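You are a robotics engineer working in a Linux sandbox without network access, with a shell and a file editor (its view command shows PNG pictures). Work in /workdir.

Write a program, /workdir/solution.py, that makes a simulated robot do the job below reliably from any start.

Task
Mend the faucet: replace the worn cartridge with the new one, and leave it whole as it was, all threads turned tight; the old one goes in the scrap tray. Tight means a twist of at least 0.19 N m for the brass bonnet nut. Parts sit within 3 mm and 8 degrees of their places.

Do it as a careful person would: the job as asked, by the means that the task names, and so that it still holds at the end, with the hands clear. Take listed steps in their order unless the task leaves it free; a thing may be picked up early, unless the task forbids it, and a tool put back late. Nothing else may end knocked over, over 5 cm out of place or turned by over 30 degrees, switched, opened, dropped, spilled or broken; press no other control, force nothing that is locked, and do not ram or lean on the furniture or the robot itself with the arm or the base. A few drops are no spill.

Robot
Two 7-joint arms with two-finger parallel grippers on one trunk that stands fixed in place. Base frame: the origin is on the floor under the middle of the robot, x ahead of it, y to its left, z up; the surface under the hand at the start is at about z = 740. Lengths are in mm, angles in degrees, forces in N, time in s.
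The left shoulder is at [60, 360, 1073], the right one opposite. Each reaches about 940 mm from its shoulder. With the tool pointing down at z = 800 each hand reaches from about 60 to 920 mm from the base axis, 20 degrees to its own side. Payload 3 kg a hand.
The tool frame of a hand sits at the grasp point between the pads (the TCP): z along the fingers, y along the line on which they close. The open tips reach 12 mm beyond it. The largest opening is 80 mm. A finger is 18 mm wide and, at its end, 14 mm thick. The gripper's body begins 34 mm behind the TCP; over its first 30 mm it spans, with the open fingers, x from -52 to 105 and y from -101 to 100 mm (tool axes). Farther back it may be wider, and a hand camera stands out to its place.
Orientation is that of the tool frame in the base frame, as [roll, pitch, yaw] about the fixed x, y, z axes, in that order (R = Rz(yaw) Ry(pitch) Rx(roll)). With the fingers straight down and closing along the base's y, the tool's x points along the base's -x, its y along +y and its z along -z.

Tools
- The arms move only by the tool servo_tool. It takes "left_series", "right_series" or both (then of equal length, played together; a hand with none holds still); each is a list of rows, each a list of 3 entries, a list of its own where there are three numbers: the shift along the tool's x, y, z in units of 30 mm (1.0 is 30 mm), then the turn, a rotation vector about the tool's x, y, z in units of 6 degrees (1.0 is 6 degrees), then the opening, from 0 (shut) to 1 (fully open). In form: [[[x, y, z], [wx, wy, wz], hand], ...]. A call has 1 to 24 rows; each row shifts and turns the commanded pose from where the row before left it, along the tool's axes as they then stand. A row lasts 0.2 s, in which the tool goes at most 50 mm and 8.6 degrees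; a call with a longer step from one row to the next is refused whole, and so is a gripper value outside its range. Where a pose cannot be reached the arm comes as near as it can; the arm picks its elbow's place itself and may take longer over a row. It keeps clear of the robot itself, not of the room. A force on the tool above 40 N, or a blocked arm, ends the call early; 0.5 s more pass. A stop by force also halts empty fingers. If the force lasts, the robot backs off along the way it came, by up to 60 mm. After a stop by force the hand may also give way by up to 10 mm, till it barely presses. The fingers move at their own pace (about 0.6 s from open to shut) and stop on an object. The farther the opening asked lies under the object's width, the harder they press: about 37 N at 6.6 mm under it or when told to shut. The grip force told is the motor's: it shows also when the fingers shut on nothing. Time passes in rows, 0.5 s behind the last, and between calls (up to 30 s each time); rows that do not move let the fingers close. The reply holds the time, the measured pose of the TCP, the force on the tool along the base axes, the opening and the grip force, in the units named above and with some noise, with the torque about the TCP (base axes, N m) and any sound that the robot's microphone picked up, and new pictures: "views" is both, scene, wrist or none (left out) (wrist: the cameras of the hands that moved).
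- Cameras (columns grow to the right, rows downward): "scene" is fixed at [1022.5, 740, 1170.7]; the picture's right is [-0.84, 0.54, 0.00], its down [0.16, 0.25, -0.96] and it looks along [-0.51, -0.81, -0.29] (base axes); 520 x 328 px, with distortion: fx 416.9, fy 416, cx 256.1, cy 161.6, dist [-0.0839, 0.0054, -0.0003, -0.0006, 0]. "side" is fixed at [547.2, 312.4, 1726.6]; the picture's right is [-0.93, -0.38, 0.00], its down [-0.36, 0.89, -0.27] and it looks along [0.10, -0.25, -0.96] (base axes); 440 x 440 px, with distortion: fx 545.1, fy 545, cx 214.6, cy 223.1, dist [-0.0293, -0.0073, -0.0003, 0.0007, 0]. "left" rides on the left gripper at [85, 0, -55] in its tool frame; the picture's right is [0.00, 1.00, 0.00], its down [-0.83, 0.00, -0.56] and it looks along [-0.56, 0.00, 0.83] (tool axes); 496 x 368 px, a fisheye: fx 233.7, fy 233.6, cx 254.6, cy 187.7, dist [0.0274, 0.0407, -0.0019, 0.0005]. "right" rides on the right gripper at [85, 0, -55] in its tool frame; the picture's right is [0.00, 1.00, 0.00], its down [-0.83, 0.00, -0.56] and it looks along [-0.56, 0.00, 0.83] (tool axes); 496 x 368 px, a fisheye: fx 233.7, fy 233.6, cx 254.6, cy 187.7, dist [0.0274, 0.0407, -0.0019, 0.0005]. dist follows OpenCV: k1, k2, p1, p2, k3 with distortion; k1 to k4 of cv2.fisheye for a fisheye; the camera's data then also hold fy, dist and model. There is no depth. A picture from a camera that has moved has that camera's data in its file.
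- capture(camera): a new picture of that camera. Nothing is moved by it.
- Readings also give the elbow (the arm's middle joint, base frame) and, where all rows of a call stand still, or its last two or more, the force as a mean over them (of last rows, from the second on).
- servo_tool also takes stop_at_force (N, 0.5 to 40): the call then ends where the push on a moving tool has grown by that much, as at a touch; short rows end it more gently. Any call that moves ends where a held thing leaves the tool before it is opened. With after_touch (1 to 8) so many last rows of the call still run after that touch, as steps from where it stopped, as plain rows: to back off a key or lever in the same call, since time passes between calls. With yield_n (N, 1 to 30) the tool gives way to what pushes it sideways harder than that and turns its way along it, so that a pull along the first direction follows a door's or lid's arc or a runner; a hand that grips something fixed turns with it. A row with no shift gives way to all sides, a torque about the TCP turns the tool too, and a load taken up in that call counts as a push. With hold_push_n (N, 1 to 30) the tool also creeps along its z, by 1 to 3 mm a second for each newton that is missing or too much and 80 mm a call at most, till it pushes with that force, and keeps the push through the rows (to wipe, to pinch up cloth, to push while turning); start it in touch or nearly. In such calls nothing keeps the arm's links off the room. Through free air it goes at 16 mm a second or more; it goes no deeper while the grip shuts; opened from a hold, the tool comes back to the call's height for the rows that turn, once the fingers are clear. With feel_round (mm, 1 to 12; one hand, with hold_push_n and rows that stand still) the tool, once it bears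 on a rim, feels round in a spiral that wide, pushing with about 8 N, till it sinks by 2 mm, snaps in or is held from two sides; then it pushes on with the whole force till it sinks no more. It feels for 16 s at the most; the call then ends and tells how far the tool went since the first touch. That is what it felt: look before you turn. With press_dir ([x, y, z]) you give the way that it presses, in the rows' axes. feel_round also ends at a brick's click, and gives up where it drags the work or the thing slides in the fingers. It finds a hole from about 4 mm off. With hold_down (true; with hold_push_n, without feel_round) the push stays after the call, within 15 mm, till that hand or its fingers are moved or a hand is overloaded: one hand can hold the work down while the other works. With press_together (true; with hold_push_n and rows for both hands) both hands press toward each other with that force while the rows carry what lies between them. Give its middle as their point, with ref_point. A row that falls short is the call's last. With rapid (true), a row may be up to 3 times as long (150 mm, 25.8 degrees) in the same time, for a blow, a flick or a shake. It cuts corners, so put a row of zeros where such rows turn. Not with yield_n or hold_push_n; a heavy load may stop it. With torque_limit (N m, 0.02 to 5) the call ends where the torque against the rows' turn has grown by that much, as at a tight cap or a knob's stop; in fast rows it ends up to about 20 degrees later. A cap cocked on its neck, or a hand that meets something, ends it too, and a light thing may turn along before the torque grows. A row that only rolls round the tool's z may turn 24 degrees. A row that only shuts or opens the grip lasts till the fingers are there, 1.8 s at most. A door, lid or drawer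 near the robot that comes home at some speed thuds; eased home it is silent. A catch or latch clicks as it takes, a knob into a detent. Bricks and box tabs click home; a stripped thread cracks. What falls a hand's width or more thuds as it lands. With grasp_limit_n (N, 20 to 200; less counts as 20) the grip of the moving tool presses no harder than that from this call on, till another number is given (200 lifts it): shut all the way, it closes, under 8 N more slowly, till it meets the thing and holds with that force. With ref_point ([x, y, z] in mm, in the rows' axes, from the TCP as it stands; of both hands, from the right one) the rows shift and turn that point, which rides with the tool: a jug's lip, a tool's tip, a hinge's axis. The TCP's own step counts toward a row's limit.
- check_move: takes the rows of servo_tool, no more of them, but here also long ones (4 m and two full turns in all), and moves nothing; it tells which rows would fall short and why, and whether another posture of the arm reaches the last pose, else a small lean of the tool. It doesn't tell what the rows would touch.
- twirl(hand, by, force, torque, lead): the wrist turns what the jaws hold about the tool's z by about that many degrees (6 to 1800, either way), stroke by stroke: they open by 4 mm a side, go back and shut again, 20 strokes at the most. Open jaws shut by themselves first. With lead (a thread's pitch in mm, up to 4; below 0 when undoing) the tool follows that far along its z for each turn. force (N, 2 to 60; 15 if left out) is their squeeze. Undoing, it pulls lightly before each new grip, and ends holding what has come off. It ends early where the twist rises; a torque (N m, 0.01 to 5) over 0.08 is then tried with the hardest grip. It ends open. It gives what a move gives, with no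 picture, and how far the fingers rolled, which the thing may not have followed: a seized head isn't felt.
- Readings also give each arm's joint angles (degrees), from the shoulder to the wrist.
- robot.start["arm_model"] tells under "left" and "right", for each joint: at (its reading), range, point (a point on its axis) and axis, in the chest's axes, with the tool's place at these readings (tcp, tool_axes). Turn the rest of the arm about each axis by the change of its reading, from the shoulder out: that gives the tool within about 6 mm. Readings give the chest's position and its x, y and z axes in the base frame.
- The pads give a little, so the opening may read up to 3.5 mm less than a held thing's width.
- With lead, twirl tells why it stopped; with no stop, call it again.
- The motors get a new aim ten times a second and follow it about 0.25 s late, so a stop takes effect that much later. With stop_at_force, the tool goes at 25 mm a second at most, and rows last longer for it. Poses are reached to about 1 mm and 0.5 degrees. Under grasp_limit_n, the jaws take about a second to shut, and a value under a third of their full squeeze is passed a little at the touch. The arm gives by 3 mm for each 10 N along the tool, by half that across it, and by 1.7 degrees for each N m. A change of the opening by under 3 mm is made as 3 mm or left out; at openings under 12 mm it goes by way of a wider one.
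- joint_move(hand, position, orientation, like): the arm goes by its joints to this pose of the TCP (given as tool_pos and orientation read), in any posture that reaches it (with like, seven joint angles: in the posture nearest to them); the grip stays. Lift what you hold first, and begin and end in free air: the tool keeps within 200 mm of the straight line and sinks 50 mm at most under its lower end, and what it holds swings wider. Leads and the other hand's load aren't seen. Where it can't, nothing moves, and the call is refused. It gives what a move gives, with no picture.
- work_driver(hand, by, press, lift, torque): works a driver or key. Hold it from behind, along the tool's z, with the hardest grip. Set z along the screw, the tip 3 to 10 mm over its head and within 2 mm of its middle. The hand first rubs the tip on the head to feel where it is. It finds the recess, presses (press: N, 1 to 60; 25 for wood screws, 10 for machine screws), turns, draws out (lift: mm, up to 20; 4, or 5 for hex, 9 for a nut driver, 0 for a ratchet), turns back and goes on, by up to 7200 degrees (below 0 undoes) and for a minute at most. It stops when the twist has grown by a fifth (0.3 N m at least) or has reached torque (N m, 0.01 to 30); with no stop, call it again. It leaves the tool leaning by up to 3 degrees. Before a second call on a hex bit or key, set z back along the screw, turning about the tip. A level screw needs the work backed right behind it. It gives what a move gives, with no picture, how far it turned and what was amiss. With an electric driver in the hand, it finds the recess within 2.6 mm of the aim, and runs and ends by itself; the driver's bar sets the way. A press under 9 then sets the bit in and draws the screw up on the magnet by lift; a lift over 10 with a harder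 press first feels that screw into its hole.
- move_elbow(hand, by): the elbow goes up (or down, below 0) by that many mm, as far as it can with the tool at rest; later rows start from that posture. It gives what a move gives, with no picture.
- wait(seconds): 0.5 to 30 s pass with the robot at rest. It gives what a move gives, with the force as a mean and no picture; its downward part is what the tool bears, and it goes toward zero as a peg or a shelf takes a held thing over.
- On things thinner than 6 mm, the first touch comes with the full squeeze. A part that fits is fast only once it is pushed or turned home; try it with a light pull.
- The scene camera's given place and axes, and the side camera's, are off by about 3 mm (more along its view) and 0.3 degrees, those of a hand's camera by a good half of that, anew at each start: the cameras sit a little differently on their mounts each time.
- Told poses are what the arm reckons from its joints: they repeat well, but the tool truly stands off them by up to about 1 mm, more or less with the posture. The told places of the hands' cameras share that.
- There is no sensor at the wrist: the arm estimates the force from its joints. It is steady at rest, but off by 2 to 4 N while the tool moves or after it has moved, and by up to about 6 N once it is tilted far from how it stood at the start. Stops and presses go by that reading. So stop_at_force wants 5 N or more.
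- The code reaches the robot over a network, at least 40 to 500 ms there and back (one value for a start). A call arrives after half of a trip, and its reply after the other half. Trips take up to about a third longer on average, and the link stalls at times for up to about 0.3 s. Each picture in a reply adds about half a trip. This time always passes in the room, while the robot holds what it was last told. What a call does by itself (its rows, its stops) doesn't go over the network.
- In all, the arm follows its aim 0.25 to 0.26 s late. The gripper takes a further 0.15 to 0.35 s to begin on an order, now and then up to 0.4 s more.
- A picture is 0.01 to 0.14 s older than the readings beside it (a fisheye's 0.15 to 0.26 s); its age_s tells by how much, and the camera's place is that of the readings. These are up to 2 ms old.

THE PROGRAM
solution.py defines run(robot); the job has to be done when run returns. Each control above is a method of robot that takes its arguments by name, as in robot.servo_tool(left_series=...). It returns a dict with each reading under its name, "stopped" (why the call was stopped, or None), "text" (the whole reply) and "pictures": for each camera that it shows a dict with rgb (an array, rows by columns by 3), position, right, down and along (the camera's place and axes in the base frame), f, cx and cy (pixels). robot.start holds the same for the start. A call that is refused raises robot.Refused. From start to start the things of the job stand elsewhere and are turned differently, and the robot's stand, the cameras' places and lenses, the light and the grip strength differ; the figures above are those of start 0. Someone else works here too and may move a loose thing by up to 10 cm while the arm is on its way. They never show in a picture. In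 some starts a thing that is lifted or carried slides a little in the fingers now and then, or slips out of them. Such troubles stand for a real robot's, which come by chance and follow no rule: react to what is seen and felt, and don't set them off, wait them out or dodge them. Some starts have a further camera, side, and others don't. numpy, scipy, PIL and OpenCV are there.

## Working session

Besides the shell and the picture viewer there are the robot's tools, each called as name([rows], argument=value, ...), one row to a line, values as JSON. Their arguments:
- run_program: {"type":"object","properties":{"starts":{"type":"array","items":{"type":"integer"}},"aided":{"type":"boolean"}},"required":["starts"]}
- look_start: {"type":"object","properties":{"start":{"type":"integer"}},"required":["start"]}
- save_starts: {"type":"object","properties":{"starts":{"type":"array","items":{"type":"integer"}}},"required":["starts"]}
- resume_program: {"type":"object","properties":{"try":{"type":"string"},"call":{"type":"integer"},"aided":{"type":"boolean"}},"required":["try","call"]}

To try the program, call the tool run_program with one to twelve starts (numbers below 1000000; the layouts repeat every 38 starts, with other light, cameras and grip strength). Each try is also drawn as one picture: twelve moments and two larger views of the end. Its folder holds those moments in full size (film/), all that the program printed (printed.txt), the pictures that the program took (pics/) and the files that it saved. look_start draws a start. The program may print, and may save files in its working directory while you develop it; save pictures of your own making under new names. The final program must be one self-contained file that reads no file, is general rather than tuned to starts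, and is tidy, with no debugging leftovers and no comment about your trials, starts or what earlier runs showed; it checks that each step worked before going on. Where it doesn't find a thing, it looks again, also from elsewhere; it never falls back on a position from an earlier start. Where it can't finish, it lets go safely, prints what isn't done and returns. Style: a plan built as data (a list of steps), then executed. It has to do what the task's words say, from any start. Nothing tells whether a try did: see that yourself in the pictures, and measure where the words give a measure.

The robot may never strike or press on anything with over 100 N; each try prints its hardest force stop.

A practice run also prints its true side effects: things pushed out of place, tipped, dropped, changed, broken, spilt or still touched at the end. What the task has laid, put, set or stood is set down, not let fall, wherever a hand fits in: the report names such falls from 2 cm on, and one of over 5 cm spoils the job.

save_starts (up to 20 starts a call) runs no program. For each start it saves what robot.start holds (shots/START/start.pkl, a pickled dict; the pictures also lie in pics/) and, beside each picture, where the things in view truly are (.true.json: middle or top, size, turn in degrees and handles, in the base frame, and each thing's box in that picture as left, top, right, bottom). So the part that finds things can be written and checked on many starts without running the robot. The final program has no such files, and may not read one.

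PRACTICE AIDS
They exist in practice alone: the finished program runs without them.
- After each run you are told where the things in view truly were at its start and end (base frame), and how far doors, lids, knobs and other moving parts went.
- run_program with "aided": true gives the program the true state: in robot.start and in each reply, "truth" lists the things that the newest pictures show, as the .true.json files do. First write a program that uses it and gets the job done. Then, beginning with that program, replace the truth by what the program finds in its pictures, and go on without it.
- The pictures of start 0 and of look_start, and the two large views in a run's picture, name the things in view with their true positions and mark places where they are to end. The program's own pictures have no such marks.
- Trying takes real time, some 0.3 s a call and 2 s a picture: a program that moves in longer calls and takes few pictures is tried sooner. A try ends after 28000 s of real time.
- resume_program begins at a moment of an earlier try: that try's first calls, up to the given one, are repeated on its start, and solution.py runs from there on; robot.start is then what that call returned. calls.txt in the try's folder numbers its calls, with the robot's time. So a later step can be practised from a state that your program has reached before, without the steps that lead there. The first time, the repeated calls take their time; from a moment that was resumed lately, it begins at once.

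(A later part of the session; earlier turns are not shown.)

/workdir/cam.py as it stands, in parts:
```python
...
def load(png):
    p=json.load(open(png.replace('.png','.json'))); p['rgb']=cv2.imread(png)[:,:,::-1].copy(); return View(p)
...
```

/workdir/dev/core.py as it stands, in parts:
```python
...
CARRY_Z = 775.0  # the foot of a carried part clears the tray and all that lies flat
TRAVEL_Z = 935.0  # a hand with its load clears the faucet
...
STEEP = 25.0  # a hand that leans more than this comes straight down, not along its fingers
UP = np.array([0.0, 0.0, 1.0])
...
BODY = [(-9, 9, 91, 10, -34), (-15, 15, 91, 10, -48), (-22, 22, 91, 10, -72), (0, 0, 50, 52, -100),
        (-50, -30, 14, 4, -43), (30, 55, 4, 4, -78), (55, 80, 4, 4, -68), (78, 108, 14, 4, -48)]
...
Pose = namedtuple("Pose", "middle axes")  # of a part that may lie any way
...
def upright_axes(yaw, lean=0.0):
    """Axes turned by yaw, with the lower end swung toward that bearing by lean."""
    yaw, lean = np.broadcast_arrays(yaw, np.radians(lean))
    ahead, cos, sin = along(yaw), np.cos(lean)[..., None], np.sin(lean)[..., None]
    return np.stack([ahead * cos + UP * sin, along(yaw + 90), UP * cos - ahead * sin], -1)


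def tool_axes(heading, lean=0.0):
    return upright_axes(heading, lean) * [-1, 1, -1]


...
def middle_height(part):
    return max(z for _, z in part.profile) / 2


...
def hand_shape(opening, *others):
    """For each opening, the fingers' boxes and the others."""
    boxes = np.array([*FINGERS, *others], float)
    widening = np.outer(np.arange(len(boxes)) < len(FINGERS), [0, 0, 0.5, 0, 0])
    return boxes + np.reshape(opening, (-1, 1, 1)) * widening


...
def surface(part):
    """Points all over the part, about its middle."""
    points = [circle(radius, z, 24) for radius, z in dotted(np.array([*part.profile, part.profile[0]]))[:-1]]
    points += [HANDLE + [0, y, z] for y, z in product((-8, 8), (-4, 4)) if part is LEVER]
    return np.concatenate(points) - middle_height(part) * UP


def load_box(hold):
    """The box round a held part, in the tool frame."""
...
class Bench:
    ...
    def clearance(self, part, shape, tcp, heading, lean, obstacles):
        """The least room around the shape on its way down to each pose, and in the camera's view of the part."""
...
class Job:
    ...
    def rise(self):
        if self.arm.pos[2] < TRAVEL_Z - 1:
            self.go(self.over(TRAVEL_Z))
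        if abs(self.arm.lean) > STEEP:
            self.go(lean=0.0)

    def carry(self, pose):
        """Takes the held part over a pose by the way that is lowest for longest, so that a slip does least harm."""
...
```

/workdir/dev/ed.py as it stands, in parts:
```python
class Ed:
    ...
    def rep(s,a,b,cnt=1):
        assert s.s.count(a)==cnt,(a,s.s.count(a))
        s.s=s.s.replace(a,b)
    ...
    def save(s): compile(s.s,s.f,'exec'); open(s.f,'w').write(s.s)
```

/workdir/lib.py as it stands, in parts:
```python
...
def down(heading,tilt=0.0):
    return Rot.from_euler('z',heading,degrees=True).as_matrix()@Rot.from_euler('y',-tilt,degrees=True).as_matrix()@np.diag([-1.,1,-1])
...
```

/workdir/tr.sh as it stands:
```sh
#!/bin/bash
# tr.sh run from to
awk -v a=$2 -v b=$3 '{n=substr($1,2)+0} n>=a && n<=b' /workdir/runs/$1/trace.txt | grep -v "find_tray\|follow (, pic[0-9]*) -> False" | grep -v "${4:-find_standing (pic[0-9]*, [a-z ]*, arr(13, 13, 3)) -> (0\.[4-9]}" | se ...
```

```bash
cd /workdir && ls runs/088_start30 | head; ./tr.sh 088_start30 0 40 | grep -i -E "measure_faucet|find_tray|find_leaflet" | cut -c1-200 | head; ./tr.sh 088_start30 700 843 | grep -v " mv" | cut -c1-200 | tail -50; ls runs/088_start30/pics | grep -E "^0*8[4-7]" | head -20
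```

```text
calls.txt
film
film.png
log.pkl
pics
printed.txt
solution.py
trace.txt
[26] measure_faucet ((pic14, pic16, pic18, pic20, pic22, pic24, pic26), ([619. -57.   0.], 45.00)) -> (([617.87 -60.05   0.  ], 44.74), [ 0.57 -0.23 -0.97  0.43 -0.28 -0.11]) 0.6s
[26] find_leaflet ((pic5, pic7, pic9, pic14, pic16, pic18, pic20, pic22, pic24, pic26), [617.87 -60.05   0.  ]) -> ([ 740.17 -153.68  812.6 ], [-0.63  0.58  0.52]) 1.1s
[703] find_lying ((pic697, pic699, pic701, pic703), dome, (0, 18, 90, 162, 180)) -> (0.20, Pose([877.3  319.66 762.97] tilt85 top>133 x[ 0.07 -0.06  1.  ])) 3.6s
[703] find_lying ((pic689, pic691, pic693, pic695), dome, (0, 18, 90, 162, 180)) -> (0.26, Pose([719.83  63.55 770.67] tilt94 top>159 x[-0.07 -0.    1.  ])) 35.8s
[703] find_lying ((pic689, pic691, pic693, pic695), dome, range(0, 61, 15)) -> (0.14, Pose([623.66 -71.93 851.35] tilt48 top>-52 x[-0.42  0.52  0.74])) 3.9s
[711] find_lying ((pic705, pic707, pic709, pic711), dome, (0, 18, 90, 162, 180)) -> (0.21, Pose([719.59  56.9  769.99] tilt93 top>-17 x[0.07 0.05 1.  ])) 3.3s
[711] find_lying ((pic689, pic691, pic693, pic695), dome, (0, 18, 90, 162, 180)) -> (0.29, Pose([759.85 312.92 760.12] tilt98 top>129 x[-0.03  0.15  0.99])) 34.3s
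[711] find_lying ((pic689, pic691, pic693, pic695), dome, range(0, 61, 15)) -> (0.14, Pose([623.66 -71.93 851.35] tilt48 top>-52 x[-0.42  0.52  0.74])) 3.9s
[719] find_lying ((pic713, pic715, pic717, pic719), dome, (0, 18, 90, 162, 180)) -> (0.24, Pose([776.79 317.81 747.82] tilt100 top>-37 x[-0.11 -0.4   0.91])) 4.2s
[727] find_lying ((pic721, pic723, pic725, pic727), dome, (0, 18, 90, 162, 180)) -> (0.28, Pose([689.58 188.53 774.18] tilt29 top>48 x[-0.57 -0.66  0.49])) 29.1s
[727] find_lying ((pic721, pic723, pic725, pic727), dome, range(0, 61, 15)) -> (0.14, Pose([644.32 -62.11 847.39] tilt60 top>-44 x[-0.38  0.33  0.86])) 3.8s
[735] find_lying ((pic729, pic731, pic733, pic735), dome, (0, 18, 90, 162, 180)) -> (0.16, Pose([725.79 224.2  766.07] tilt89 top>-132 x[-0.02  0.04  1.  ])) 2.9s
[735] find_lying ((pic721, pic723, pic725, pic727), dome, (0, 18, 90, 162, 180)) -> (0.26, Pose([698.09 167.93 768.29] tilt29 top>51 x[-0.41 -0.78  0.48])) 30.5s
[735] find_lying ((pic721, pic723, pic725, pic727), dome, range(0, 61, 15)) -> (0.14, Pose([644.32 -62.11 847.39] tilt60 top>-44 x[-0.38  0.33  0.86])) 3.7s
[736]    joint_move [225.0, 302.1, 1349.0] [19.7, 17.8, -0.7, 90.4, 0.3, 71.7, -45.1]
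[744] find_lying ((pic738, pic740, pic742, pic744), dome, (0, 18, 90, 162, 180)) -> (0.12, Pose([700.7  154.97 767.27] tilt91 top>74 x[ 0.08 -0.01  1.  ])) 2.9s
[744] find_lying ((pic721, pic723, pic725, pic727), dome, (0, 18, 90, 162, 180)) -> (0.21, Pose([ 703.67 -171.51  766.55] tilt18 top>-36 x[-0.92  0.25  0.29])) 27.3s
[744] find_lying ((pic721, pic723, pic725, pic727), dome, range(0, 61, 15)) -> (0.14, Pose([644.32 -62.11 847.39] tilt60 top>-44 x[-0.38  0.33  0.86])) 3.9s
[752] find_lying ((pic746, pic748, pic750, pic752), dome, (0, 18, 90, 162, 180)) -> (0.24, Pose([ 659.22 -149.79  757.78] tilt95 top>-50 x[0.16 0.03 0.99])) 1.7s
[760] find_lying ((pic754, pic756, pic758, pic760), dome, (0, 18, 90, 162, 180)) -> (0.27, Pose([ 649.01 -150.08  756.92] tilt93 top>131 x[-0.18 -0.09  0.98])) 19.3s
[760] find_lying ((pic754, pic756, pic758, pic760), dome, range(0, 61, 15)) -> (0.00, Pose([625.39 -62.22 828.73] tilt18 top>158 x[ 0.89 -0.33  0.31])) 3.3s
[768] find_lying ((pic762, pic764, pic766, pic768), dome, (0, 18, 90, 162, 180)) -> (0.18, Pose([ 624.14 -116.68  784.79] tilt93 top>137 x[-0.03  0.05  1.  ])) 2.3s
[768] find_lying ((pic754, pic756, pic758, pic760), dome, (0, 18, 90, 162, 180)) -> (0.25, Pose([ 631.39 -241.37  763.95] tilt87 top>138 x[ 0.02 -0.05  1.  ])) 18.9s
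[768] find_lying ((pic754, pic756, pic758, pic760), dome, range(0, 61, 15)) -> (0.00, Pose([625.39 -62.22 828.73] tilt18 top>158 x[ 0.89 -0.33  0.31])) 3.4s
[776] find_lying ((pic770, pic772, pic774, pic776), dome, (0, 18, 90, 162, 180)) -> (0.20, Pose([ 630.08 -243.54  771.96] tilt91 top>-44 x[0.13 0.11 0.99])) 2.2s
[776] find_lying ((pic754, pic756, pic758, pic760), dome, (0, 18, 90, 162, 180)) -> (0.25, Pose([ 655.44 -209.11  761.56] tilt94 top>134 x[0.09 0.17 0.98])) 18.7s
[776] find_lying ((pic754, pic756, pic758, pic760), dome, range(0, 61, 15)) -> (0.00, Pose([625.39 -62.22 828.73] tilt18 top>158 x[ 0.89 -0.33  0.31])) 3.2s
[776] > change_arms ()
[781] STEP take off the dome
[781] STEP unscrew the nut
[781] > take (, nut)
[783]    move_elbow [204.9, -205.0, 1321.0] [59.7, 27.6, -34.5, 107.0, 19.7, 51.6, -57.5]
[786] > grip (, nut)
[791] > release ()
[794] > grip (, nut)
[799] > release ()
[802] > grip (, nut)
[807] > release ()
[810] > grip (, nut)
[815] > release ()
[818] > grip (, nut)
[822] > set_down (, )
[822] best_pose (, nut, 28) -> ([533.87  95.95 772.  ], -41.74, 0.00)
[832] PRINT TOPPLE nut 
[832] PRINT While trying to unscrew the nut: slip.
[833] > stand_up (, nut)
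[833] > locate (, nut)
[843] find_lying ((pic837, pic839, pic841, pic843), nut, (0, 18, 90, 162, 180)) -> (0.38, Pose([521.82 131.96 765.18] tilt90 top>-70 x[ 0.01 -0.    1.  ])) 1.8s
[843] > tip (, nut, Pose([521.82 131.96 765.18] tilt90 top>-70 x[ 0.01 -0.    1.  ]))
[843] best_pose (, nut, 10) -> ([524.18 125.24 768.06], 108.00, 12) 1.2s
[843] lying_grasp (, nut, Pose([521.82 131.96 765.18] tilt90 top>-70 x[ 0.01 -0.    1.  ])) -> (([524.18 125.24 768.06], 108.00, 12), Catch(nut,[-6.37  0.17  4.3 ],up[ 0.98 -0.03 -0.2 ],lean-56,h36.1,
086_left.json
086_left.png
840_left.json
840_left.png
```

```bash
cd /workdir && cat dev/toppler.py; cat dev/slipper.py; cat dev/wrap.py | head -150
```

```text
"""Dev test: the harness tips a part off the hand over its parking place, to practise the recovery."""
import numpy as np, core as C, wrap as W
def run(robot,share=0.5,seed=0,helper=0.35,**k):
    rng=np.random.default_rng(seed+int(abs(robot.start['left_tool_pos'][0]*10+robot.start['pictures']['left']['rgb'].mean()*1000)))
    carry=C.Job.carry; done=set()
    def c(job,pose):
        carry(job,pose); hold=job.hold
        if isinstance(hold,C.Hold) and hold.part not in done and C.span(pose[0]-job.bench.faucet.foot)>60 and not C.inside(pose[0],job.bench.tray,C.TRAY_HALF+10):
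            done.add(hold.part)
            if rng.random()<share:
                arm=job.arm; arm.move(C.at_height(arm.pos,max(arm.pos[2],870)),step=10)
                lean=-24. if arm.spare_reach(arm.pos,C.tool_axes(arm.heading,-40.))<10 else -40.
                arm.move(None,None,lean); arm.move(C.at_height(arm.pos,C.BENCH_Z+hold.part.grip+40),step=4,stop_at_force=7)
                arm.set_jaws(hold.width+14); arm.move(arm.pos+70*C.UP,step=10); arm.set_jaws(0)
                other=[a for a in job.arms if a is not arm][0]; h=rng.random()<helper and other.spare_reach(arm.pos)>40
                C.print('TOPPLE',hold.part.name,'helper' if h else ''); raise (C.Stuck if h else C.Mishap)('slip')
    C.Job.carry=c
    W.run(robot,**k)
"""Dev test: the harness opens the jaws a little in mid-carry, to practise the recovery."""
import numpy as np, core as C, wrap as W
NAMES={'lever':'faucet lever','dome':'chrome dome','nut':'brass bonnet nut','ring':'limit ring','new cartridge':'new cartridge','worn cartridge':'worn cartridge'}
class Floor(BaseException): pass
def run(robot,share=0.45,seed=0,**k):
    rng=np.random.default_rng(seed+int(abs(robot.start['left_tool_pos'][0]*10+robot.start['pictures']['left']['rgb'].mean()*1000)))
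    servo=C.Arm.servo; S={'due':None,'done':set(),'thuds':0}; grip=C.Job.grip; loc=C.Job.locate
    def g(job,part):
        key=part,job.bench.on_faucet(part); grip(job,part); S['due']=None
        if key not in S['done']:
            S['done'].add(key)
            if rng.random()<share: S['due']=int(rng.integers(1,42)); S['part']=part
    def g2(job,part):
        if part is C.NUT and S['due'] is not None and S['part'] is part and job.bench.on_faucet(part): return grip(job,part)
        return g(job,part)
    C.Job.grip=g2
    def s(arm,rows,**o):
        job=W.LOG.get('job'); free=job and isinstance(job.hold,C.Hold) and job.hold.part is S.get('part') and not o and S.get('carry')
        if free and S['due'] is not None:
            if S['due']>=len(rows): S['due']-=len(rows)
            else:
                n=S['due']; S['due']=None; gap=(arm.reading('finger_gap')+3.5)/80
                rows=[r if i<n else [r[0],r[1],float(gap)] for i,r in enumerate(rows[:n+3])]
                rows+=[[*C.STILL,float(gap)]]*max(n+3-len(rows),0)
                servo(arm,rows[-24:] if len(rows)<=24 else rows[:24]); heard=arm.reply['text'].count('thud'); arm.aim_here(); arm.reply['stopped']=None
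                pos=arm.pos.copy(); arm.set_jaws(0); heard+=arm.reply['text'].count('thud')
                S['at']=pos; C.print('SLIP',S['part'].name,np.round(pos),'inland',int(job.bench.read_map(job.bench.inland,pos[None])[0]),'thuds',heard)
                raise C.Mishap('slip')
        return servo(arm,rows,**o)
    C.Arm.servo=s; carry=C.Job.carry
    def c(job,pose):
        S['carry']=True
        try: carry(job,pose)
        finally: S['carry']=False
    C.Job.carry=c
    def l(job,part):
        look=job.look_round; seen=[]
        def lr(*a):
            n=len(W.LOG['calls']); r=look(*a)
            ts=[t for c in W.LOG['calls'][n:] for t in c[2].get('truth') or [] if t['name']==NAMES[part.name] and 'centre' in t]
            if ts: seen.append(ts[-1]); W.note(f"TRUTH {part.name} {ts[-1]['centre']} tilt {ts[-1].get('tilt')}")
            if ts and ts[-1]['centre'][2]<700: C.print('FLOOR',part.name); raise Floor
            return r
        job.look_round=lr
        try: r=loc(job,part)
        finally: del job.look_round
        if 'at' in S: C.print('  rests',int(C.span(r.middle-S.pop('at'))),'mm off, tilt',int(np.degrees(np.arccos(r.axes[2,2]))),'z',int(r.middle[2]))
        if seen and C.span(np.array(seen[-1]['centre'])-r.middle)>(45 if part is C.LEVER else 15): C.print('  FALSE',seen[-1]['centre'],np.round(r.middle))
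        return r
    C.Job.locate=l
    try: W.run(robot,**k)
    except Floor: pass
"""Development wrapper: records calls and traces the core."""
import sys,pickle,time,traceback,functools,copy,glob
sys.path.insert(0,'/workdir/dev')
import numpy as np, core
np.set_printoptions(precision=2,suppress=True,linewidth=220)
LOG={'calls':[],'trace':[],'snaps':[]}; T=open('trace.txt','w') if __name__!='__main__' else None
def short(x):
    if isinstance(x,core.Part): return x.name
    if isinstance(x,core.Hold): return f'Hold({x.part.name},{x.offset},p{x.pitch:.1f},y{x.yaw:.1f})'
    if isinstance(x,core.Catch): return f'Catch({x.part.name},{x.pose.middle},up{x.pose.axes[:,2]},lean{x.lean:.0f},h{x.height:.1f},w{x.width:.1f})'
    if isinstance(x,core.Pose): return f'Pose({x.middle} tilt{np.degrees(np.arccos(x.axes[2,2])):.0f} top>{core.bearing(x.axes[:,2]):.0f} x{x.axes[:,0]})'
    if isinstance(x,list) and len(x) and isinstance(x[0],tuple): return ''
    if isinstance(x,core.Picture): return f'pic{getattr(x,"n","")}'
    if isinstance(x,(core.Job,core.Bench,core.Arm)) or callable(x): return ''
    if isinstance(x,np.ndarray): return str(x) if x.size<7 else f'arr{x.shape}'
    if isinstance(x,(float,np.floating)): return f'{x:.2f}'
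    if isinstance(x,(tuple,list)): return '('+', '.join(map(short,x))+')'
    return str(x)
def note(s): T.write(f'[{len(LOG["calls"])}] {s}\n'); T.flush()
class Proxy:
    def __init__(s,robot): s.r=robot; s.Refused=robot.Refused; s.start=robot.start; LOG['start']=robot.start
    def __getattr__(s,name):
        f=getattr(s.r,name)
        def call(**k):
            try: rep=f(**k)
            except s.r.Refused as e: LOG['calls'].append((name,k,{'refused':str(e)})); note(f'REFUSED {e}'); raise
            slim={a:b for a,b in rep.items() if a!='pictures'}; slim['pictures']={c:{a:b for a,b in p.items() if a!='rgb'} for c,p in rep.get('pictures',{}).items()}
            LOG['calls'].append((name,k,slim))
            if name in('move_elbow','check_move','joint_move'): note(f"   {name} {rep.get(k.get('hand','')+'_elbow')} {rep['text'][:300] if name=='check_move' else rep[k['hand']+'_joint angles']}")
            if name=='servo_tool':
                side='left' if 'left_series' in k else 'right'; g=lambda n:rep[f'{side}_{n}']
                extra=[l for l in rep['text'].split('\n') if not l.startswith(('left','right','chest','time_s','stopped','truth'))]
                note(f"   mv{len(k[side+'_series'])} t{rep['time_s']} {g('tool_pos')} {g('orientation')} F{g('wrist_force')} Tz{g('torque')[2]} g{g('finger_gap')} { {a:b for a,b in k.items() if 'series' not in a} or ''} {'STOP '+rep['stopped'].replace('the force on the tool changed by as much as was asked','force').replace('the torque grew by the amount asked; the commanded pose is now the measured one','torque').replace('; the commanded pose now lies on the row'+chr(39)+'s line, as far along as the tool got','')[:200] if rep['stopped'] else ''} {extra or ''}{[(t['yaw'],t['centre'][2]) for t in rep.get('truth') or [] if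 'nut' in t['name']] if 'job' in LOG and LOG['job'].hold and LOG['job'].hold.part is core.NUT else ''}")
            return rep
        return call
def traced(owner,name,before=False):
    if not hasattr(owner,name): return
    f=getattr(owner,name)
    @functools.wraps(f)
    def g(*a,**k):
        if before: note(f'> {name} {short(a)}')
        t=time.process_time(); r=f(*a,**k); dt=time.process_time()-t
        if not before: note(f'{name} {short(a)} -> {short(r)}'+(f' {dt:.1f}s' if dt>0.5 else '')); LOG['trace'].append((len(LOG['calls']),name,[getattr(x,'n',x) if isinstance(x,core.Picture) else x for x in a if isinstance(x,(core.Part,core.Hold,core.Picture))],r))
        return r
    setattr(owner,name,g)
def snapshot(job,words):
    if not job.bench: return
    key=lambda d:{(k.name if isinstance(k,core.Part) else k):v for k,v in d.items()}
    bench={k:v for k,v in vars(job.bench).items() if k not in('arm','main_arm')}; bench['places']=key(bench['places'])
    arm={k:v for k,v in vars(job.arm).items() if k not in('robot',)}; arm['reply']={k:v for k,v in arm['reply'].items() if k!='pictures'}
    LOG['snaps'].append((len(LOG['calls']),words,copy.deepcopy(dict(bench=bench,arm=arm,hold=job.hold and (job.hold.part.name,*job.hold[1:]),missing={p.name:v for p,v in job.missing.items()}))))
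class OldPart:
    def __new__(cls,*a): return {p.name:p for p in vars(core).values() if isinstance(p,core.Part)}[a[0]]
class U(pickle.Unpickler):
    def find_class(s,m,n): return OldPart if n=='Part' else super().find_class(m,n)
def restore(robot,run,call):
    L=U(open(glob.glob(f'/workdir/runs/{run}/log.pkl')[0],'rb')).load(); n,words,S=[s for s in L['snaps'] if s[0]==call][0]
    LOG['calls']+=L['calls'][:call]; LOG['base']=(run,call)
    P={p.name:p for p in vars(core).values() if isinstance(p,core.Part)}
    arm=core.Arm.__new__(core.Arm); vars(arm).update(S['arm'],robot=robot); vars(arm).setdefault('body_views',[])
    if arm.camera.ndim==1: c=L['start']['pictures'][arm.side]; arm.camera=np.array([arm.camera,*(np.array([c[k] for k in core.CAMERA_POSE[1:]])@core.Rotation.from_euler('xyz',L['start'][arm.side+'_orientation'],degrees=True).as_matrix())])
    bench=core.Bench.__new__(core.Bench); vars(bench).update(S['bench'],arm=arm); bench.places={P[k]:v for k,v in bench.places.items()}; vars(bench).setdefault('failed',[]); bench.main_arm=arm; vars(bench).setdefault('inland',bench.room*0+150)
    if bench.spots.ndim==2: n=int(len(bench.spots)**.5+.5); bench.spots=bench.spots.reshape(n,n,3); bench.room=bench.room.reshape(n,n); bench.inland=bench.inland.reshape(n,n)
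    other='left' if arm.side=='right' else 'right'; fake=type('R',(),{'start':L['start']}); idle=core.Arm(fake,other); idle.robot=robot
    idle.reply=robot.start if other+'_tool_pos' in robot.start else arm.reply; idle.aim_here()
    return dict(arms=[arm,idle],arm=arm,bench=bench,hold=S['hold'] and core.Hold(P[S['hold'][0]],*S['hold'][1:]),missing={P[k]:v for k,v in dict(S['missing']).items()}),words
def install():
    look=core.Arm.look
    def look2(self): p=look(self); p.n=len(LOG['calls']); LOG.setdefault('mount',{})[p.n]=(self.side,self.mount.copy(),self.measured()); LOG['calls'][-1][2]['pictures'][self.side]['position']=p.told[0]; LOG['calls'][-1][2]['pictures'][self.side].update(zip(core.CAMERA_POSE[1:],p.told[1])); return p
    core.Arm.look=look2
    for n in ('find_standing','find_held','find_tray','find_faucet','measure_faucet','find_leaflet','peak_yaw','find_lying'): traced(core,n)
    for n in ('best_pose','follow','lying_grasp'): traced(core.Bench,n)
    for n in ('take','set_down','grip','release','locate','read_yaw','lower_onto_faucet','check_seated','stand_up','tip','let_down','shift','change_arms'): traced(core.Job,n,True)
    ins=core.Job.inspect
    def ins2(self,*a): r=ins(self,*a); note(short(self.hold)); return r
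    core.Job.inspect=ins2
    def pr(*a): s=' '.join(map(str,a)); note('PRINT '+s); s.endswith(': slip.') or print(f'[{len(LOG["calls"])}]',s.replace('While trying to ','').replace('; the commanded pose is now the measured one','')[:120])
    core.print=pr
def run(robot,steps=None,extra=None,resume=None):
    install(); proxy=Proxy(robot); first=0; init=core.Job.__init__; core.PLAN[:]=core.PLAN[:steps]+(extra or [])
    if resume:
        state,words=restore(proxy,*resume); first=[w for w,*_ in core.PLAN].index(words)
        def init(self,r): vars(self).update(state)
    def init2(self,r): init(self,r); LOG['job']=self
    core.Job.__init__=init2
    def mark(words,step):
        def g(job,*a): note('STEP '+words); snapshot(job,words); return step(job,*a)
        return g
    core.PLAN[:]=[(w,mark(w,s),*p) for w,s,*p in core.PLAN[first:]]
    try: core.run(proxy)
    except Exception: note(traceback.format_exc()); print(traceback.format_exc()[-600:])
    finally:
        j=LOG.pop('job',None)
        if j and j.bench: LOG['bench']={k:v for k,v in vars(j.bench).items() if k not in('arm','main_arm')}; LOG['side']=j.arm.side
        pickle.dump(LOG,open('log.pkl','wb'))
def which(robot,*options):
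    for run,call in options:
        rep=U(open(f'/workdir/runs/{run}/log.pkl','rb')).load()['calls'][call-1][2]
        if 'left_tool_pos' in rep:
            if all(np.allclose(rep[k],robot.start.get(k,0),atol=3) for k in ('left_tool_pos','right_tool_pos')): return run,call
        elif all(c in robot.start['pictures'] and np.allclose(p['position'],robot.start['pictures'][c]['position'],atol=5) for c,p in rep['pictures'].items()): return run,call
    raise SystemExit('no resume point')
```

```bash
cd /workdir && cat > t85.py <<'E'
import sys,pickle; sys.path.insert(0,'dev')
import numpy as np, core
class U(pickle.Unpickler):
    def find_class(s,m,n): return super().find_class(m,n)
L=U(open(f'runs/{sys.argv[1]}/log.pkl','rb')).load()
last={}
for i,c in enumerate(L['calls'][:int(sys.argv[2])]):
    for t in c[2].get('truth') or []:
        if 'centre' in t: last[t['name']]=(i+1,t['centre'],t.get('tilt'),t.get('yaw'))
for k,v in last.items(): print(k,v)
for n,w,s in L['snaps']:
    if n<=int(sys.argv[2]): S=(n,w,s)
print(S[0],S[1],{k:(np.round(v.foot),v.yaw) for k,v in S[2]['bench']['places'].items()})
E
python3 t85.py 088_start30 852; echo; python3 t85.py 088_start30 1659; ./tr.sh 088_start30 1640 1665 | cut -c1-200; cat runs/088_start30/printed.txt | cut -c1-160
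```

```text
new cartridge (852, [547.0, -119.0, 777.0], 0, 130.0)
faucet lever (852, [527.0, 33.0, 753.0], 25, -89.0)
chrome dome (852, [449.0, -36.0, 764.0], 0, 180.0)
faucet leaflet (852, [805.0, -169.0, 873.0], 0, -132.0)
scrap tray (852, [656.0, 81.0, 752.0], 0, -110.0)
blue liner tile (852, [841.0, 155.0, 748.0], 0, -45.0)
patterned tile (852, [876.0, 320.0, 745.0], 0, -135.0)
green tile (852, [820.0, 376.0, 745.0], 0, -135.0)
long white tile (852, [894.0, 190.0, 745.0], 0, -45.0)
brass bonnet nut (852, [524.0, 96.0, 777.0], 22, -168.0)
worn cartridge (852, [620.0, -61.0, 839.0], 0, -135.0)
limit ring (852, [619.0, -60.0, 845.0], 0, -135.0)
mosaic grid (719, [1048.0, 397.0, 750.0], 0, -135.0)
backsplash leaflet (703, [1256.0, 190.0, 873.0], 0, -135.0)
781 unscrew the nut {'nut': (array([618., -60., 812.]), np.float64(44.73698881438208)), 'ring': (array([618., -60., 840.]), np.float64(44.73698881438208)), 'worn cartridge': (array([618., -60., 802.]), np.float64(44.73698881438208)), 'new cartridge': (array([ 547., -118.,  740.]), None), 'lever': (array([521.,  -1., 736.]), None), 'dome': (array([448., -37., 736.]), 0.0)}

new cartridge (1659, [620.0, -61.0, 839.0], 1, -135.0)
faucet lever (1659, [508.0, -38.0, 760.0], 0, -85.0)
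chrome dome (1659, [432.0, 20.0, 764.0], 0, -180.0)
faucet leaflet (1659, [805.0, -169.0, 873.0], 0, -132.0)
scrap tray (1659, [658.0, 80.0, 752.0], 0, -110.0)
blue liner tile (1659, [841.0, 155.0, 748.0], 0, -45.0)
patterned tile (1651, [820.0, 264.0, 745.0], 0, 45.0)
green tile (1650, [764.0, 320.0, 745.0], 0, -135.0)
long white tile (1651, [894.0, 190.0, 745.0], 0, -45.0)
brass bonnet nut (1659, [619.0, -60.0, 833.0], 0, 57.0)
worn cartridge (1659, [659.0, 78.0, 781.0], 0, 180.0)
limit ring (1659, [619.0, -60.0, 845.0], 1, 16.0)
mosaic grid (719, [1048.0, 397.0, 750.0], 0, -135.0)
backsplash leaflet (703, [1256.0, 190.0, 873.0], 0, -135.0)
1659 push the dome back on {'lever': (array([510., -73., 740.]), None), 'dome': (array([449., -36., 736.]), 0.0), 'worn cartridge': (array([659.,  80., 744.]), np.float64(0.0)), 'new cartridge': (array([618., -60., 802.]), np.float64(404.7369888143821)), 'ring': (array([618., -60., 840.]), np.float64(44.73698881438207)), 'nut': (array([618., -60., 812.]), np.float64(-1039.2203363515569))}
[1640]    mv2 t5143.6 [618.4, -60.4, 845.6] [180.0, -0.3, -54.7] F[-0.8, -2.3, 4.0] Tz0.27 g47.6   ['stops so far: 1, the hardest at 40 N'][(65.0, 833.0)]
[1641]    mv2 t5144.8 [618.4, -60.4, 845.6] [180.0, -0.3, -56.2] F[-0.4, -2.3, 4.2] Tz0.24 g47.6   ['stops so far: 1, the hardest at 40 N'][(64.0, 833.0)]
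[1642]    mv2 t5146.0 [618.4, -60.4, 845.6] [180.0, -0.3, -57.3] F[-0.9, -1.9, 3.3] Tz0.23 g47.6   ['stops so far: 1, the hardest at 40 N'][(63.0, 833.0)]
[1643]    mv2 t5147.2 [618.4, -60.4, 845.6] [-180.0, -0.3, -59.0] F[-1.9, -3.7, 4.2] Tz0.34 g47.6   ['stops so far: 1, the hardest at 40 N'][(61.0, 833.0)]
[1644]    mv2 t5148.4 [618.4, -60.6, 845.8] [180.0, -0.3, -60.4] F[-0.8, -1.0, 4.2] Tz0.31 g47.6   ['stops so far: 1, the hardest at 40 N'][(60.0, 833.0)]
[1645]    mv2 t5149.6 [618.4, -60.6, 845.7] [180.0, -0.3, -62.2] F[-2.5, -4.1, 4.6] Tz0.34 g47.6   ['stops so far: 1, the hardest at 40 N'][(58.0, 833.0)]
[1646]    mv2 t5150.7 [618.4, -60.6, 845.7] [-180.0, -0.3, -63.5] F[-1.3, -1.9, 3.9] Tz0.43 g47.6   ['stops so far: 1, the hardest at 40 N'][(56.0, 833.0)]
[1647]    mv2 t5151.9 [618.4, -60.6, 845.7] [-180.0, -0.3, -63.6] F[-1.8, -4.6, 4.3] Tz1.1 g47.6   ['stops so far: 1, the hardest at 40 N'][(56.0, 833.0)]
[1647] > release ()
[1648]    mv1 t5153.5 [618.3, -60.6, 845.6] [-180.0, -0.3, -63.5] F[-1.6, -1.2, 0.7] Tz-0.01 g63.6   ['stops so far: 1, the hardest at 40 N']
[1648] > check_seated (, nut)
[1649]    mv3 t5154.9 [617.5, -60.1, 894.3] [-180.0, -0.3, -65.5] F[0.2, -0.5, 0.4] Tz-0.12 g63.6   ['stops so far: 1, the hardest at 40 N']
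[1650] find_standing (pic1650, nut) -> (0.57, [617.96 -60.15 812.  ])
[1650] STEP push the dome back on
[1650] > lower_onto_faucet (, dome)
[1650] > take (, dome)
[1651]    mv2 t5156.5 [618.1, -60.3, 934.4] [-179.9, 0.2, -66.0] F[-0.8, -0.8, -0.8] Tz0.13 g63.6   ['stops so far: 1, the hardest at 40 N']
[1651] best_pose (, dome, 15, 2) -> ([445.53 -37.44 774.46], 15.00, 0.00)
[1651] best_pose (, dome, 15, 2) -> ([445.53 -37.44 774.46], 15.00, 0.00)
[1652]    mv15 t5160.3 [445.6, -37.7, 935.2] [179.9, 0.0, -164.8] F[0.5, -1.1, 1.6] Tz-0.06 g77.6   ['stops so far: 1, the hardest at 40 N']
[1653] find_standing (pic1653, worn cartridge) -> (0.39, [658.9   79.81 744.  ])
[1654]    mv3 t5162.3 [446.1, -37.8, 847.6] [179.9, -0.1, -165.2] F[-1.8, -1.8, 2.1] Tz-0.23 g77.6   ['stops so far: 1, the hardest at 40 N']
[1655]    mv10 t5165.1 [445.5, -37.5, 809.7] [179.9, -0.1, -165.2] F[-2.5, -1.3, 1.4] Tz0.16 g77.6 {'saf': 7}  ['stops so far: 1, the hardest at 40 N']
[1656] find_standing (pic1656, lever) -> (0.29, [510.08 -72.91 740.  ])
[1656] find_standing (pic1656, lever) -> (0.29, [510.08 -72.91 740.  ])
[1656] find_standing (pic1656, dome) -> (0.11, [455.39 -32.54 736.46])
[1656] find_standing (pic1656, dome) -> (0.42, [431.03  18.58 740.  ]) 0.5s
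[1657]    mv1 t5167.6 [448.2, -36.5, 809.8] [180.0, -0.1, -165.2] F[-3.0, -2.1, 0.4] Tz0.13 g77.6   ['stops so far: 1, the hardest at 40 N']
[1658]    mv9 t5169.4 [448.9, -35.7, 799.5] [179.8, -0.1, -164.6] F[-1.4, -1.0, 0.8] Tz0.07 g77.6 {'saf': 7} STOP row 5 : force ['stops so far: 1, the hardest at 40 N']
[1659]    mv7 t5170.6 [449.1, -35.2, 799.4] [179.8, -0.1, -164.6] F[-1.1, -0.4, 1.2] Tz0.04 g77.6 {'saf': 7} STOP row 2 : force ['stops so far: 1, the hardest at 40 N']
[1659] PRINT While trying to push the dome back on: something is in the way of the hand.
[1659] STEP push the dome back on
[1659] > lower_onto_faucet (, dome)
[1659] > take (, dome)
[1660]    mv4 t5172.4 [448.8, -36.1, 935.6] [179.9, 0.0, -164.7] F[-1.2, -0.8, -0.4] Tz-0.04 g77.6   ['stops so far: 1, the hardest at 40 N']
[1660] best_pose (, dome, 15, 2) -> ([448.85 -36.3  774.46], -30.00, 0.00)
[1660] best_pose (, dome, 15, 2) -> ([448.85 -36.3  774.46], -30.00, 0.00)
[1661]    mv7 t5174.6 [449.2, -36.1, 934.4] [-180.0, 0.0, 149.8] F[-0.1, -1.7, 0.1] Tz-0.01 g77.6   ['stops so far: 1, the hardest at 40 N']
[1662] find_standing (pic1662, dome) -> (0.06, [447.51 -34.63 736.46])
[1662] find_standing (pic1662, dome) -> (0.55, [431.74  19.54 740.  ]) 0.6s
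[1662] follow (, pic1662) -> True 0.8s
[1662] best_pose (, dome, 15, 2) -> ([431.74  19.54 778.  ], 105.00, 0.00)
[1662] best_pose (, dome, 15, 2) -> ([431.74  19.54 778.  ], 105.00, 0.00)
[1663]    mv19 t5180.4 [431.3, 19.5, 934.6] [-179.9, 0.0, -74.9] F[-0.1, -1.8, 0.3] Tz0.14 g77.6   ['stops so far: 1, the hardest at 40 N']
[1665]    mv3 t5182.5 [431.7, 19.6, 847.4] [-179.9, 0.0, -75.0] F[-1.3, -2.1, 1.4] Tz0.07 g77.6   ['stops so far: 1, the hardest at 40 N']
[41] TOPPLE lever helper
[158] take off the lever: the arm was stopped (stopped in row 5 (left hand): the held thing left the tool).
[417] TOPPLE dome helper
[832] TOPPLE nut 
[852] unscrew the nut: something is in the way of the hand.
[861] unscrew the nut: something is in the way of the hand.
[866] unscrew the nut: something is in the way of the hand.
[872] unscrew the nut: something is in the way of the hand.
[882] unscrew the nut: the arm was stopped (out of reach).
[907] TOPPLE ring helper
[926] take off the ring: something is in the way of the hand.
[939] take off the ring: something is in the way of the hand.
[952] take off the ring: something is in the way of the hand.
[1085] take off the ring: something is in the way of the hand.
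[1243] take off the ring: something is in the way of the hand.
[1383] take off the ring: something is in the way of the hand.
[1387] take off the ring: something is in the way of the hand.
[1659] push the dome back on: something is in the way of the hand.
[1742] The faucet is mended.
```

```bash
cd /workdir && cat dev/ed.py && cp dev/core_v15.py dev/core.py && cat > e1.py <<'E'
import sys; sys.path.insert(0,'dev')
from ed import Ed
e=Ed()
e.rep('''        """Asks the robot whether the hand gets over this pose upright, leans there and comes down."""''',
'''        """Asks the robot whether the hand gets over this pose upright, leans there, comes down and rights itself."""''')
e.rep('''                            [*pos, heading, lean]])''','''                            [*pos, heading, lean], [*(pos + 45 * UP), heading, 0]])''')
e.rep('''def load_box(part, pose):
    """The box round a part that has this pose in the tool frame."""
    x, y, z = (pose.middle + surface(part) @ pose.axes.T).T
    return x.min(), x.max(), np.abs(y).max(), 0, z.max()
''','''def load_box(hold):
    """The box round a held part, in the tool frame."""
    if isinstance(hold, Catch):
        middle, axes = hold.pose
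    else:
        level = tool_axes(0.0) @ upright_axes(0.0, -hold.pitch)
        middle, axes = level @ (hold.offset + middle_height(hold.part) * UP), level @ upright_axes(hold.yaw)
    x, y, z = (middle + surface(hold.part) @ axes.T).T
    return x.min(), x.max(), np.abs(y).max(), 0, z.max()


def overhang(hold):
    """How far a held part may reach under the TCP while it is carried."""
    back, front, *_, end = load_box(hold)
    return np.hypot(max(-back, front), end) if isinstance(hold, Catch) else hold.part.grip
''')
e.rep('''        """From each row of ever higher poses, the lowest that leaves room round the hand and its upright load."""
        part, axes = hold.part, tool_axes(0.0) @ upright_axes(0.0, -hold.pitch)
        load = Pose(axes @ (hold.offset + middle_height(part) * UP), axes @ upright_axes(hold.yaw))
        shape, every = hand_shape(hold.width, *BODY, load_box(part, load)), poses.reshape(-1, 5)
        room = self.clearance(part, shape, every[:, :3], *every[:, 3:].T, self.obstacles(part, False))
''','''        """From each row of ever higher poses, the lowest that leaves room round the hand and its load."""
        shape, every = hand_shape(hold.width, *BODY, load_box(hold)), poses.reshape(-1, 5)
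        obstacles = self.obstacles(hold.part, isinstance(hold, Catch))
        room = self.clearance(hold.part, shape, every[:, :3], *every[:, 3:].T, obstacles)
''')
e.rep('''load_box(part, catch.pose))''','''load_box(catch))''')
e.rep('''        """Takes an upright part over a pose by the way that is lowest for longest, so that a slip does least harm."""
        arm, heights = self.arm, np.linspace(CARRY_Z + self.hold.part.grip, TRAVEL_Z, 24)
''','''        """Takes the held part over a pose by the way that is lowest for longest, so that a slip does least harm."""
        arm, heights, ways = self.arm, np.linspace(CARRY_Z + overhang(self.hold), TRAVEL_Z, 24), []
''')
e.rep('''        turning_first, turning_last = (arm.pos, pose[1] - swing, arm.lean), (pose[0], arm.heading + swing, pose[2])
        ways = []
        for corners in ([here, pose], [here, turning_first, pose], [here, turning_last, pose]):
''','''        first, last = ([end, (*end[:2], 0.0)] if abs(end[2]) > STEEP else [end] for end in (here, pose))
        early, late = (arm.pos, pose[1] - swing, first[-1][2]), (pose[0], arm.heading + swing, last[-1][2])
        for corners in (first + turning + last[::-1] for turning in ([], [early], [late])):
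''')
e.rep('''        if isinstance(self.hold, Hold):
            return self.carry(pose)''','''        if self.hold:
            return self.carry(pose)''')
e.rep('''        if not isinstance(self.hold, Hold):
            self.rise()''','''        if not self.hold:
            self.rise()''')
e.save()
E
python3 e1.py && cp dev/core.py dev/core_v17.py && diff dev/core_v17.py dev/core_v16.py; awk 'length>120' dev/core.py | wc -l
```

```text
class Ed:
    def __init__(s,f='/workdir/dev/core.py'): s.f=f; s.s=open(f).read()
    def rep(s,a,b,cnt=1):
        assert s.s.count(a)==cnt,(a,s.s.count(a))
        s.s=s.s.replace(a,b)
    def between(s,a,b,new):
        assert s.s.count(a)==1,(a,s.s.count(a))
        i=s.s.index(a); j=s.s.index(b,i+1); s.s=s.s[:i]+new+s.s[j:]
    def save(s): compile(s.s,s.f,'exec'); open(s.f,'w').write(s.s)
3,5c3,6
< One arm does the work and its hand camera does the seeing. Lengths are in mm and angles in
< degrees. A hand's heading is the bearing along which its camera looks; a part's yaw equals
< the spout's bearing when the part sits in the faucet.
---
> One arm does the work and its hand camera does the seeing; the other one only fetches a part
> that the first cannot get at. Lengths are in mm and angles in degrees. A hand's heading is the
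> bearing along which its camera looks; a part's yaw equals the spout's bearing when the part sits
> in the faucet.
112c113,117
< class Unseen(Mishap):
---
> class Stuck(Mishap):
>     """The arm has no way to go on with a part."""
> 
> 
> class Unseen(Stuck):
896c901
<         self.arm, self.faucet, self.tray = arm, faucet, tray
---
>         self.arm, self.main_arm, self.faucet, self.tray = arm, arm, faucet, tray
1007c1012
<             raise Mishap(f"there is no place for the {part.name} within reach")
---
>             raise Stuck(f"there is no place for the {part.name} within reach")
1022c1027
<         raise Mishap(f"there is no room for the hand with the {part.name}")
---
>         raise Stuck(f"there is no room for the hand with the {part.name}")
1054c1059
<         except Mishap:
---
>         except Stuck:
1093c1098
<         merit += apart / 2 - away / 12
---
>         merit += apart / 2 - away / 12 + 5 * np.minimum(self.main_arm.spare_reach(self.spots + 100 * UP), 0)
1242c1247
<         self.arm, idle = sorted(self.arms, key=effort)
---
>         working, idle = sorted(self.arms, key=effort)
1246c1251,1257
<         self.go(at_height(self.arm.pos, max(self.arm.pos[2], HIGH_Z)))
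---
>         working.move(at_height(working.pos, max(working.pos[2], HIGH_Z)))
>         self.arm = working
> 
>     def change_arms(self):
>         self.withdraw()
>         self.choose_arm(lambda arm: arm is self.arm)
>         self.bench.arm = self.arm
1580,1581c1591,1592
<         """Finds a missing part, and tips it over till it stands on its foot."""
<         for _ in range(8):
---
>         """Finds a missing part, and tips it over till it stands on its foot where the main arm can get at it."""
>         for moves in range(8):
1584c1595,1596
<             if (abs(axes[2, 2]) if part is RING else axes[2, 2]) > UPRIGHT:
---
>             upright = (abs(axes[2, 2]) if part is RING else axes[2, 2]) > UPRIGHT
>             if upright and (moves or self.arm is self.bench.main_arm):
1591c1603
<         raise Mishap(f"the {part.name} does not stand up")
---
>         raise Stuck(f"the {part.name} does not stand up")
1613,1614c1625,1626
<     def recover(self):
<         """Has every part that was lost standing again."""
---
>     def recover(self, stuck):
>         """Has every part that was lost standing again; where one arm was stuck with it, the other tries."""
1615a1628,1629
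>         if stuck and self.missing:
>             self.change_arms()
1617a1632,1633
>         if self.bench and self.arm is not self.bench.main_arm:
>             self.change_arms()
1726c1742
<     patience = 7
---
>     patience, stuck = 10, False
1729c1745
<             job.recover()
---
>             job.recover(stuck)
1734a1751
>             stuck = isinstance(mishap, Stuck)
0
```

```bash
cd /workdir && for s in 16 22 30; do echo == $s; ./tr.sh 088_start$s 0 9999 | grep -E "STOP|PRINT" | grep -v -E ": force|: torque" | cut -c1-260 | head -24; done
```

```text
== 16
[103] PRINT While trying to unscrew the nut: the arm was stopped (out of reach).
[126] PRINT TOPPLE ring 
[126] PRINT While trying to take off the ring: slip.
[208]    mv2 t411.0 [583.8, -23.4, 854.4] [179.7, -1.7, 37.7] F[0.0, -1.3, 1.6] Tz0.21 g32.8 {'hold_push_n': 8, 'feel_round': 3, 'press_dir': [-0.028537415087481362, 0.0, 0.9995927250336133]} STOP row
[222] PRINT While trying to put the nut back: the nut did not come between the jaws.
[242]    mv24 t477.7 [576.2, 113.4, 850.9] [-179.8, -0.2, -96.5] F[1.6, -1.5, 0.7] Tz0.17 g23.8  STOP row 8 : the held thing left the tool; the commanded pose is now the measured one [(-163.0, 764.0)]
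[242] PRINT While trying to put the nut back: the arm was stopped (row 8 : the held thing left the tool; the commanded pose is now the measured one).
[258]    mv24 t518.1 [624.0, 171.3, 843.0] [180.0, 0.5, -44.0] F[0.5, -0.5, 0.9] Tz0.12 g0.0  STOP row 17 : the held thing left the tool; the commanded pose is now the measured one [(-24.0, 761.0)]
[258] PRINT While trying to put the nut back: the arm was stopped (row 17 : the held thing left the tool; the commanded pose is now the measured one).
[287]    mv1 t574.4 [675.2, 224.0, 772.2] [-179.9, 23.9, -164.8] F[-0.7, 0.0, -1.9] Tz-0.05 g49.2  STOP row 1 : the force on the tool passed its limit at 40 N (the readings are from after the stop); t
[412]    mv24 t827.9 [506.7, 108.0, 844.7] [-179.9, 0.1, -147.7] F[-0.1, 1.1, 1.4] Tz0.04 g46.0  STOP row 9 : the held thing left the tool; the commanded pose is now the measured one ['stops so far: 1
[412] PRINT While trying to push the dome back on: the arm was stopped (row 9 : the held thing left the tool; the commanded pose is now the measured one).
[475] PRINT The faucet is mended.
== 22
[37] PRINT While trying to take off the lever: the arm was stopped (out of reach).
[62] PRINT TOPPLE dome helper
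[62] PRINT While trying to take off the dome: slip.
[268] PRINT While trying to unscrew the nut: the arm was stopped (out of reach).
[291] PRINT TOPPLE ring 
[291] PRINT While trying to take off the ring: slip.
[356]    mv24 t1071.2 [454.4, -47.4, 839.4] [179.9, -0.1, 20.9] F[-0.4, 0.6, -1.1] Tz-0.09 g0.0  STOP row 5 : the held thing left the tool; the commanded pose is now the measured one 
[356] PRINT While trying to push in the new cartridge: the arm was stopped (row 5 : the held thing left the tool; the commanded pose is now the measured one).
[600]    mv9 t1439.5 [583.7, -25.2, 842.7] [-180.0, 0.0, 149.7] F[-3.8, 2.0, 6.1] Tz0.04 g55.4 {'saf': 35.0} STOP row 7 : the force on the tool passed its limit at 45 N (the readings are from after th
[627] PRINT The faucet is mended.
== 30
[41] PRINT TOPPLE lever helper
[41] PRINT While trying to take off the lever: slip.
[158]    mv18 t599.9 [474.8, 41.8, 803.4] [179.6, -0.2, 84.1] F[-0.6, -1.5, -2.4] Tz-0.01 g21.0  STOP row 5 : the held thing left the tool; the commanded pose is now the measured one 
[158] PRINT While trying to take off the lever: the arm was stopped (row 5 : the held thing left the tool; the commanded pose is now the measured one).
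[417] PRINT TOPPLE dome helper
[417] PRINT While trying to take off the dome: slip.
[832] PRINT TOPPLE nut 
[832] PRINT While trying to unscrew the nut: slip.
[852] PRINT While trying to unscrew the nut: something is in the way of the hand.
[861] PRINT While trying to unscrew the nut: something is in the way of the hand.
[866] PRINT While trying to unscrew the nut: something is in the way of the hand.
[872] PRINT While trying to unscrew the nut: something is in the way of the hand.
[882] PRINT While trying to unscrew the nut: the arm was stopped (out of reach).
[907] PRINT TOPPLE ring helper
[907] PRINT While trying to take off the ring: slip.
[926] PRINT While trying to take off the ring: something is in the way of the hand.
[938]    mv24 t3671.9 [563.4, 37.2, 768.3] [-180.0, 3.8, 78.3] F[-0.4, -1.7, -0.3] Tz0.01 g49.8 {'saf': 7} STOP row 22 : the force on the tool passed its limit at 40 N (the readings are from after the
[939] PRINT While trying to take off the ring: something is in the way of the hand.
[952] PRINT While trying to take off the ring: something is in the way of the hand.
[1085] PRINT While trying to take off the ring: something is in the way of the hand.
[1243] PRINT While trying to take off the ring: something is in the way of the hand.
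[1383] PRINT While trying to take off the ring: something is in the way of the hand.
[1387] PRINT While trying to take off the ring: something is in the way of the hand.
[1659] PRINT While trying to push the dome back on: something is in the way of the hand.
```

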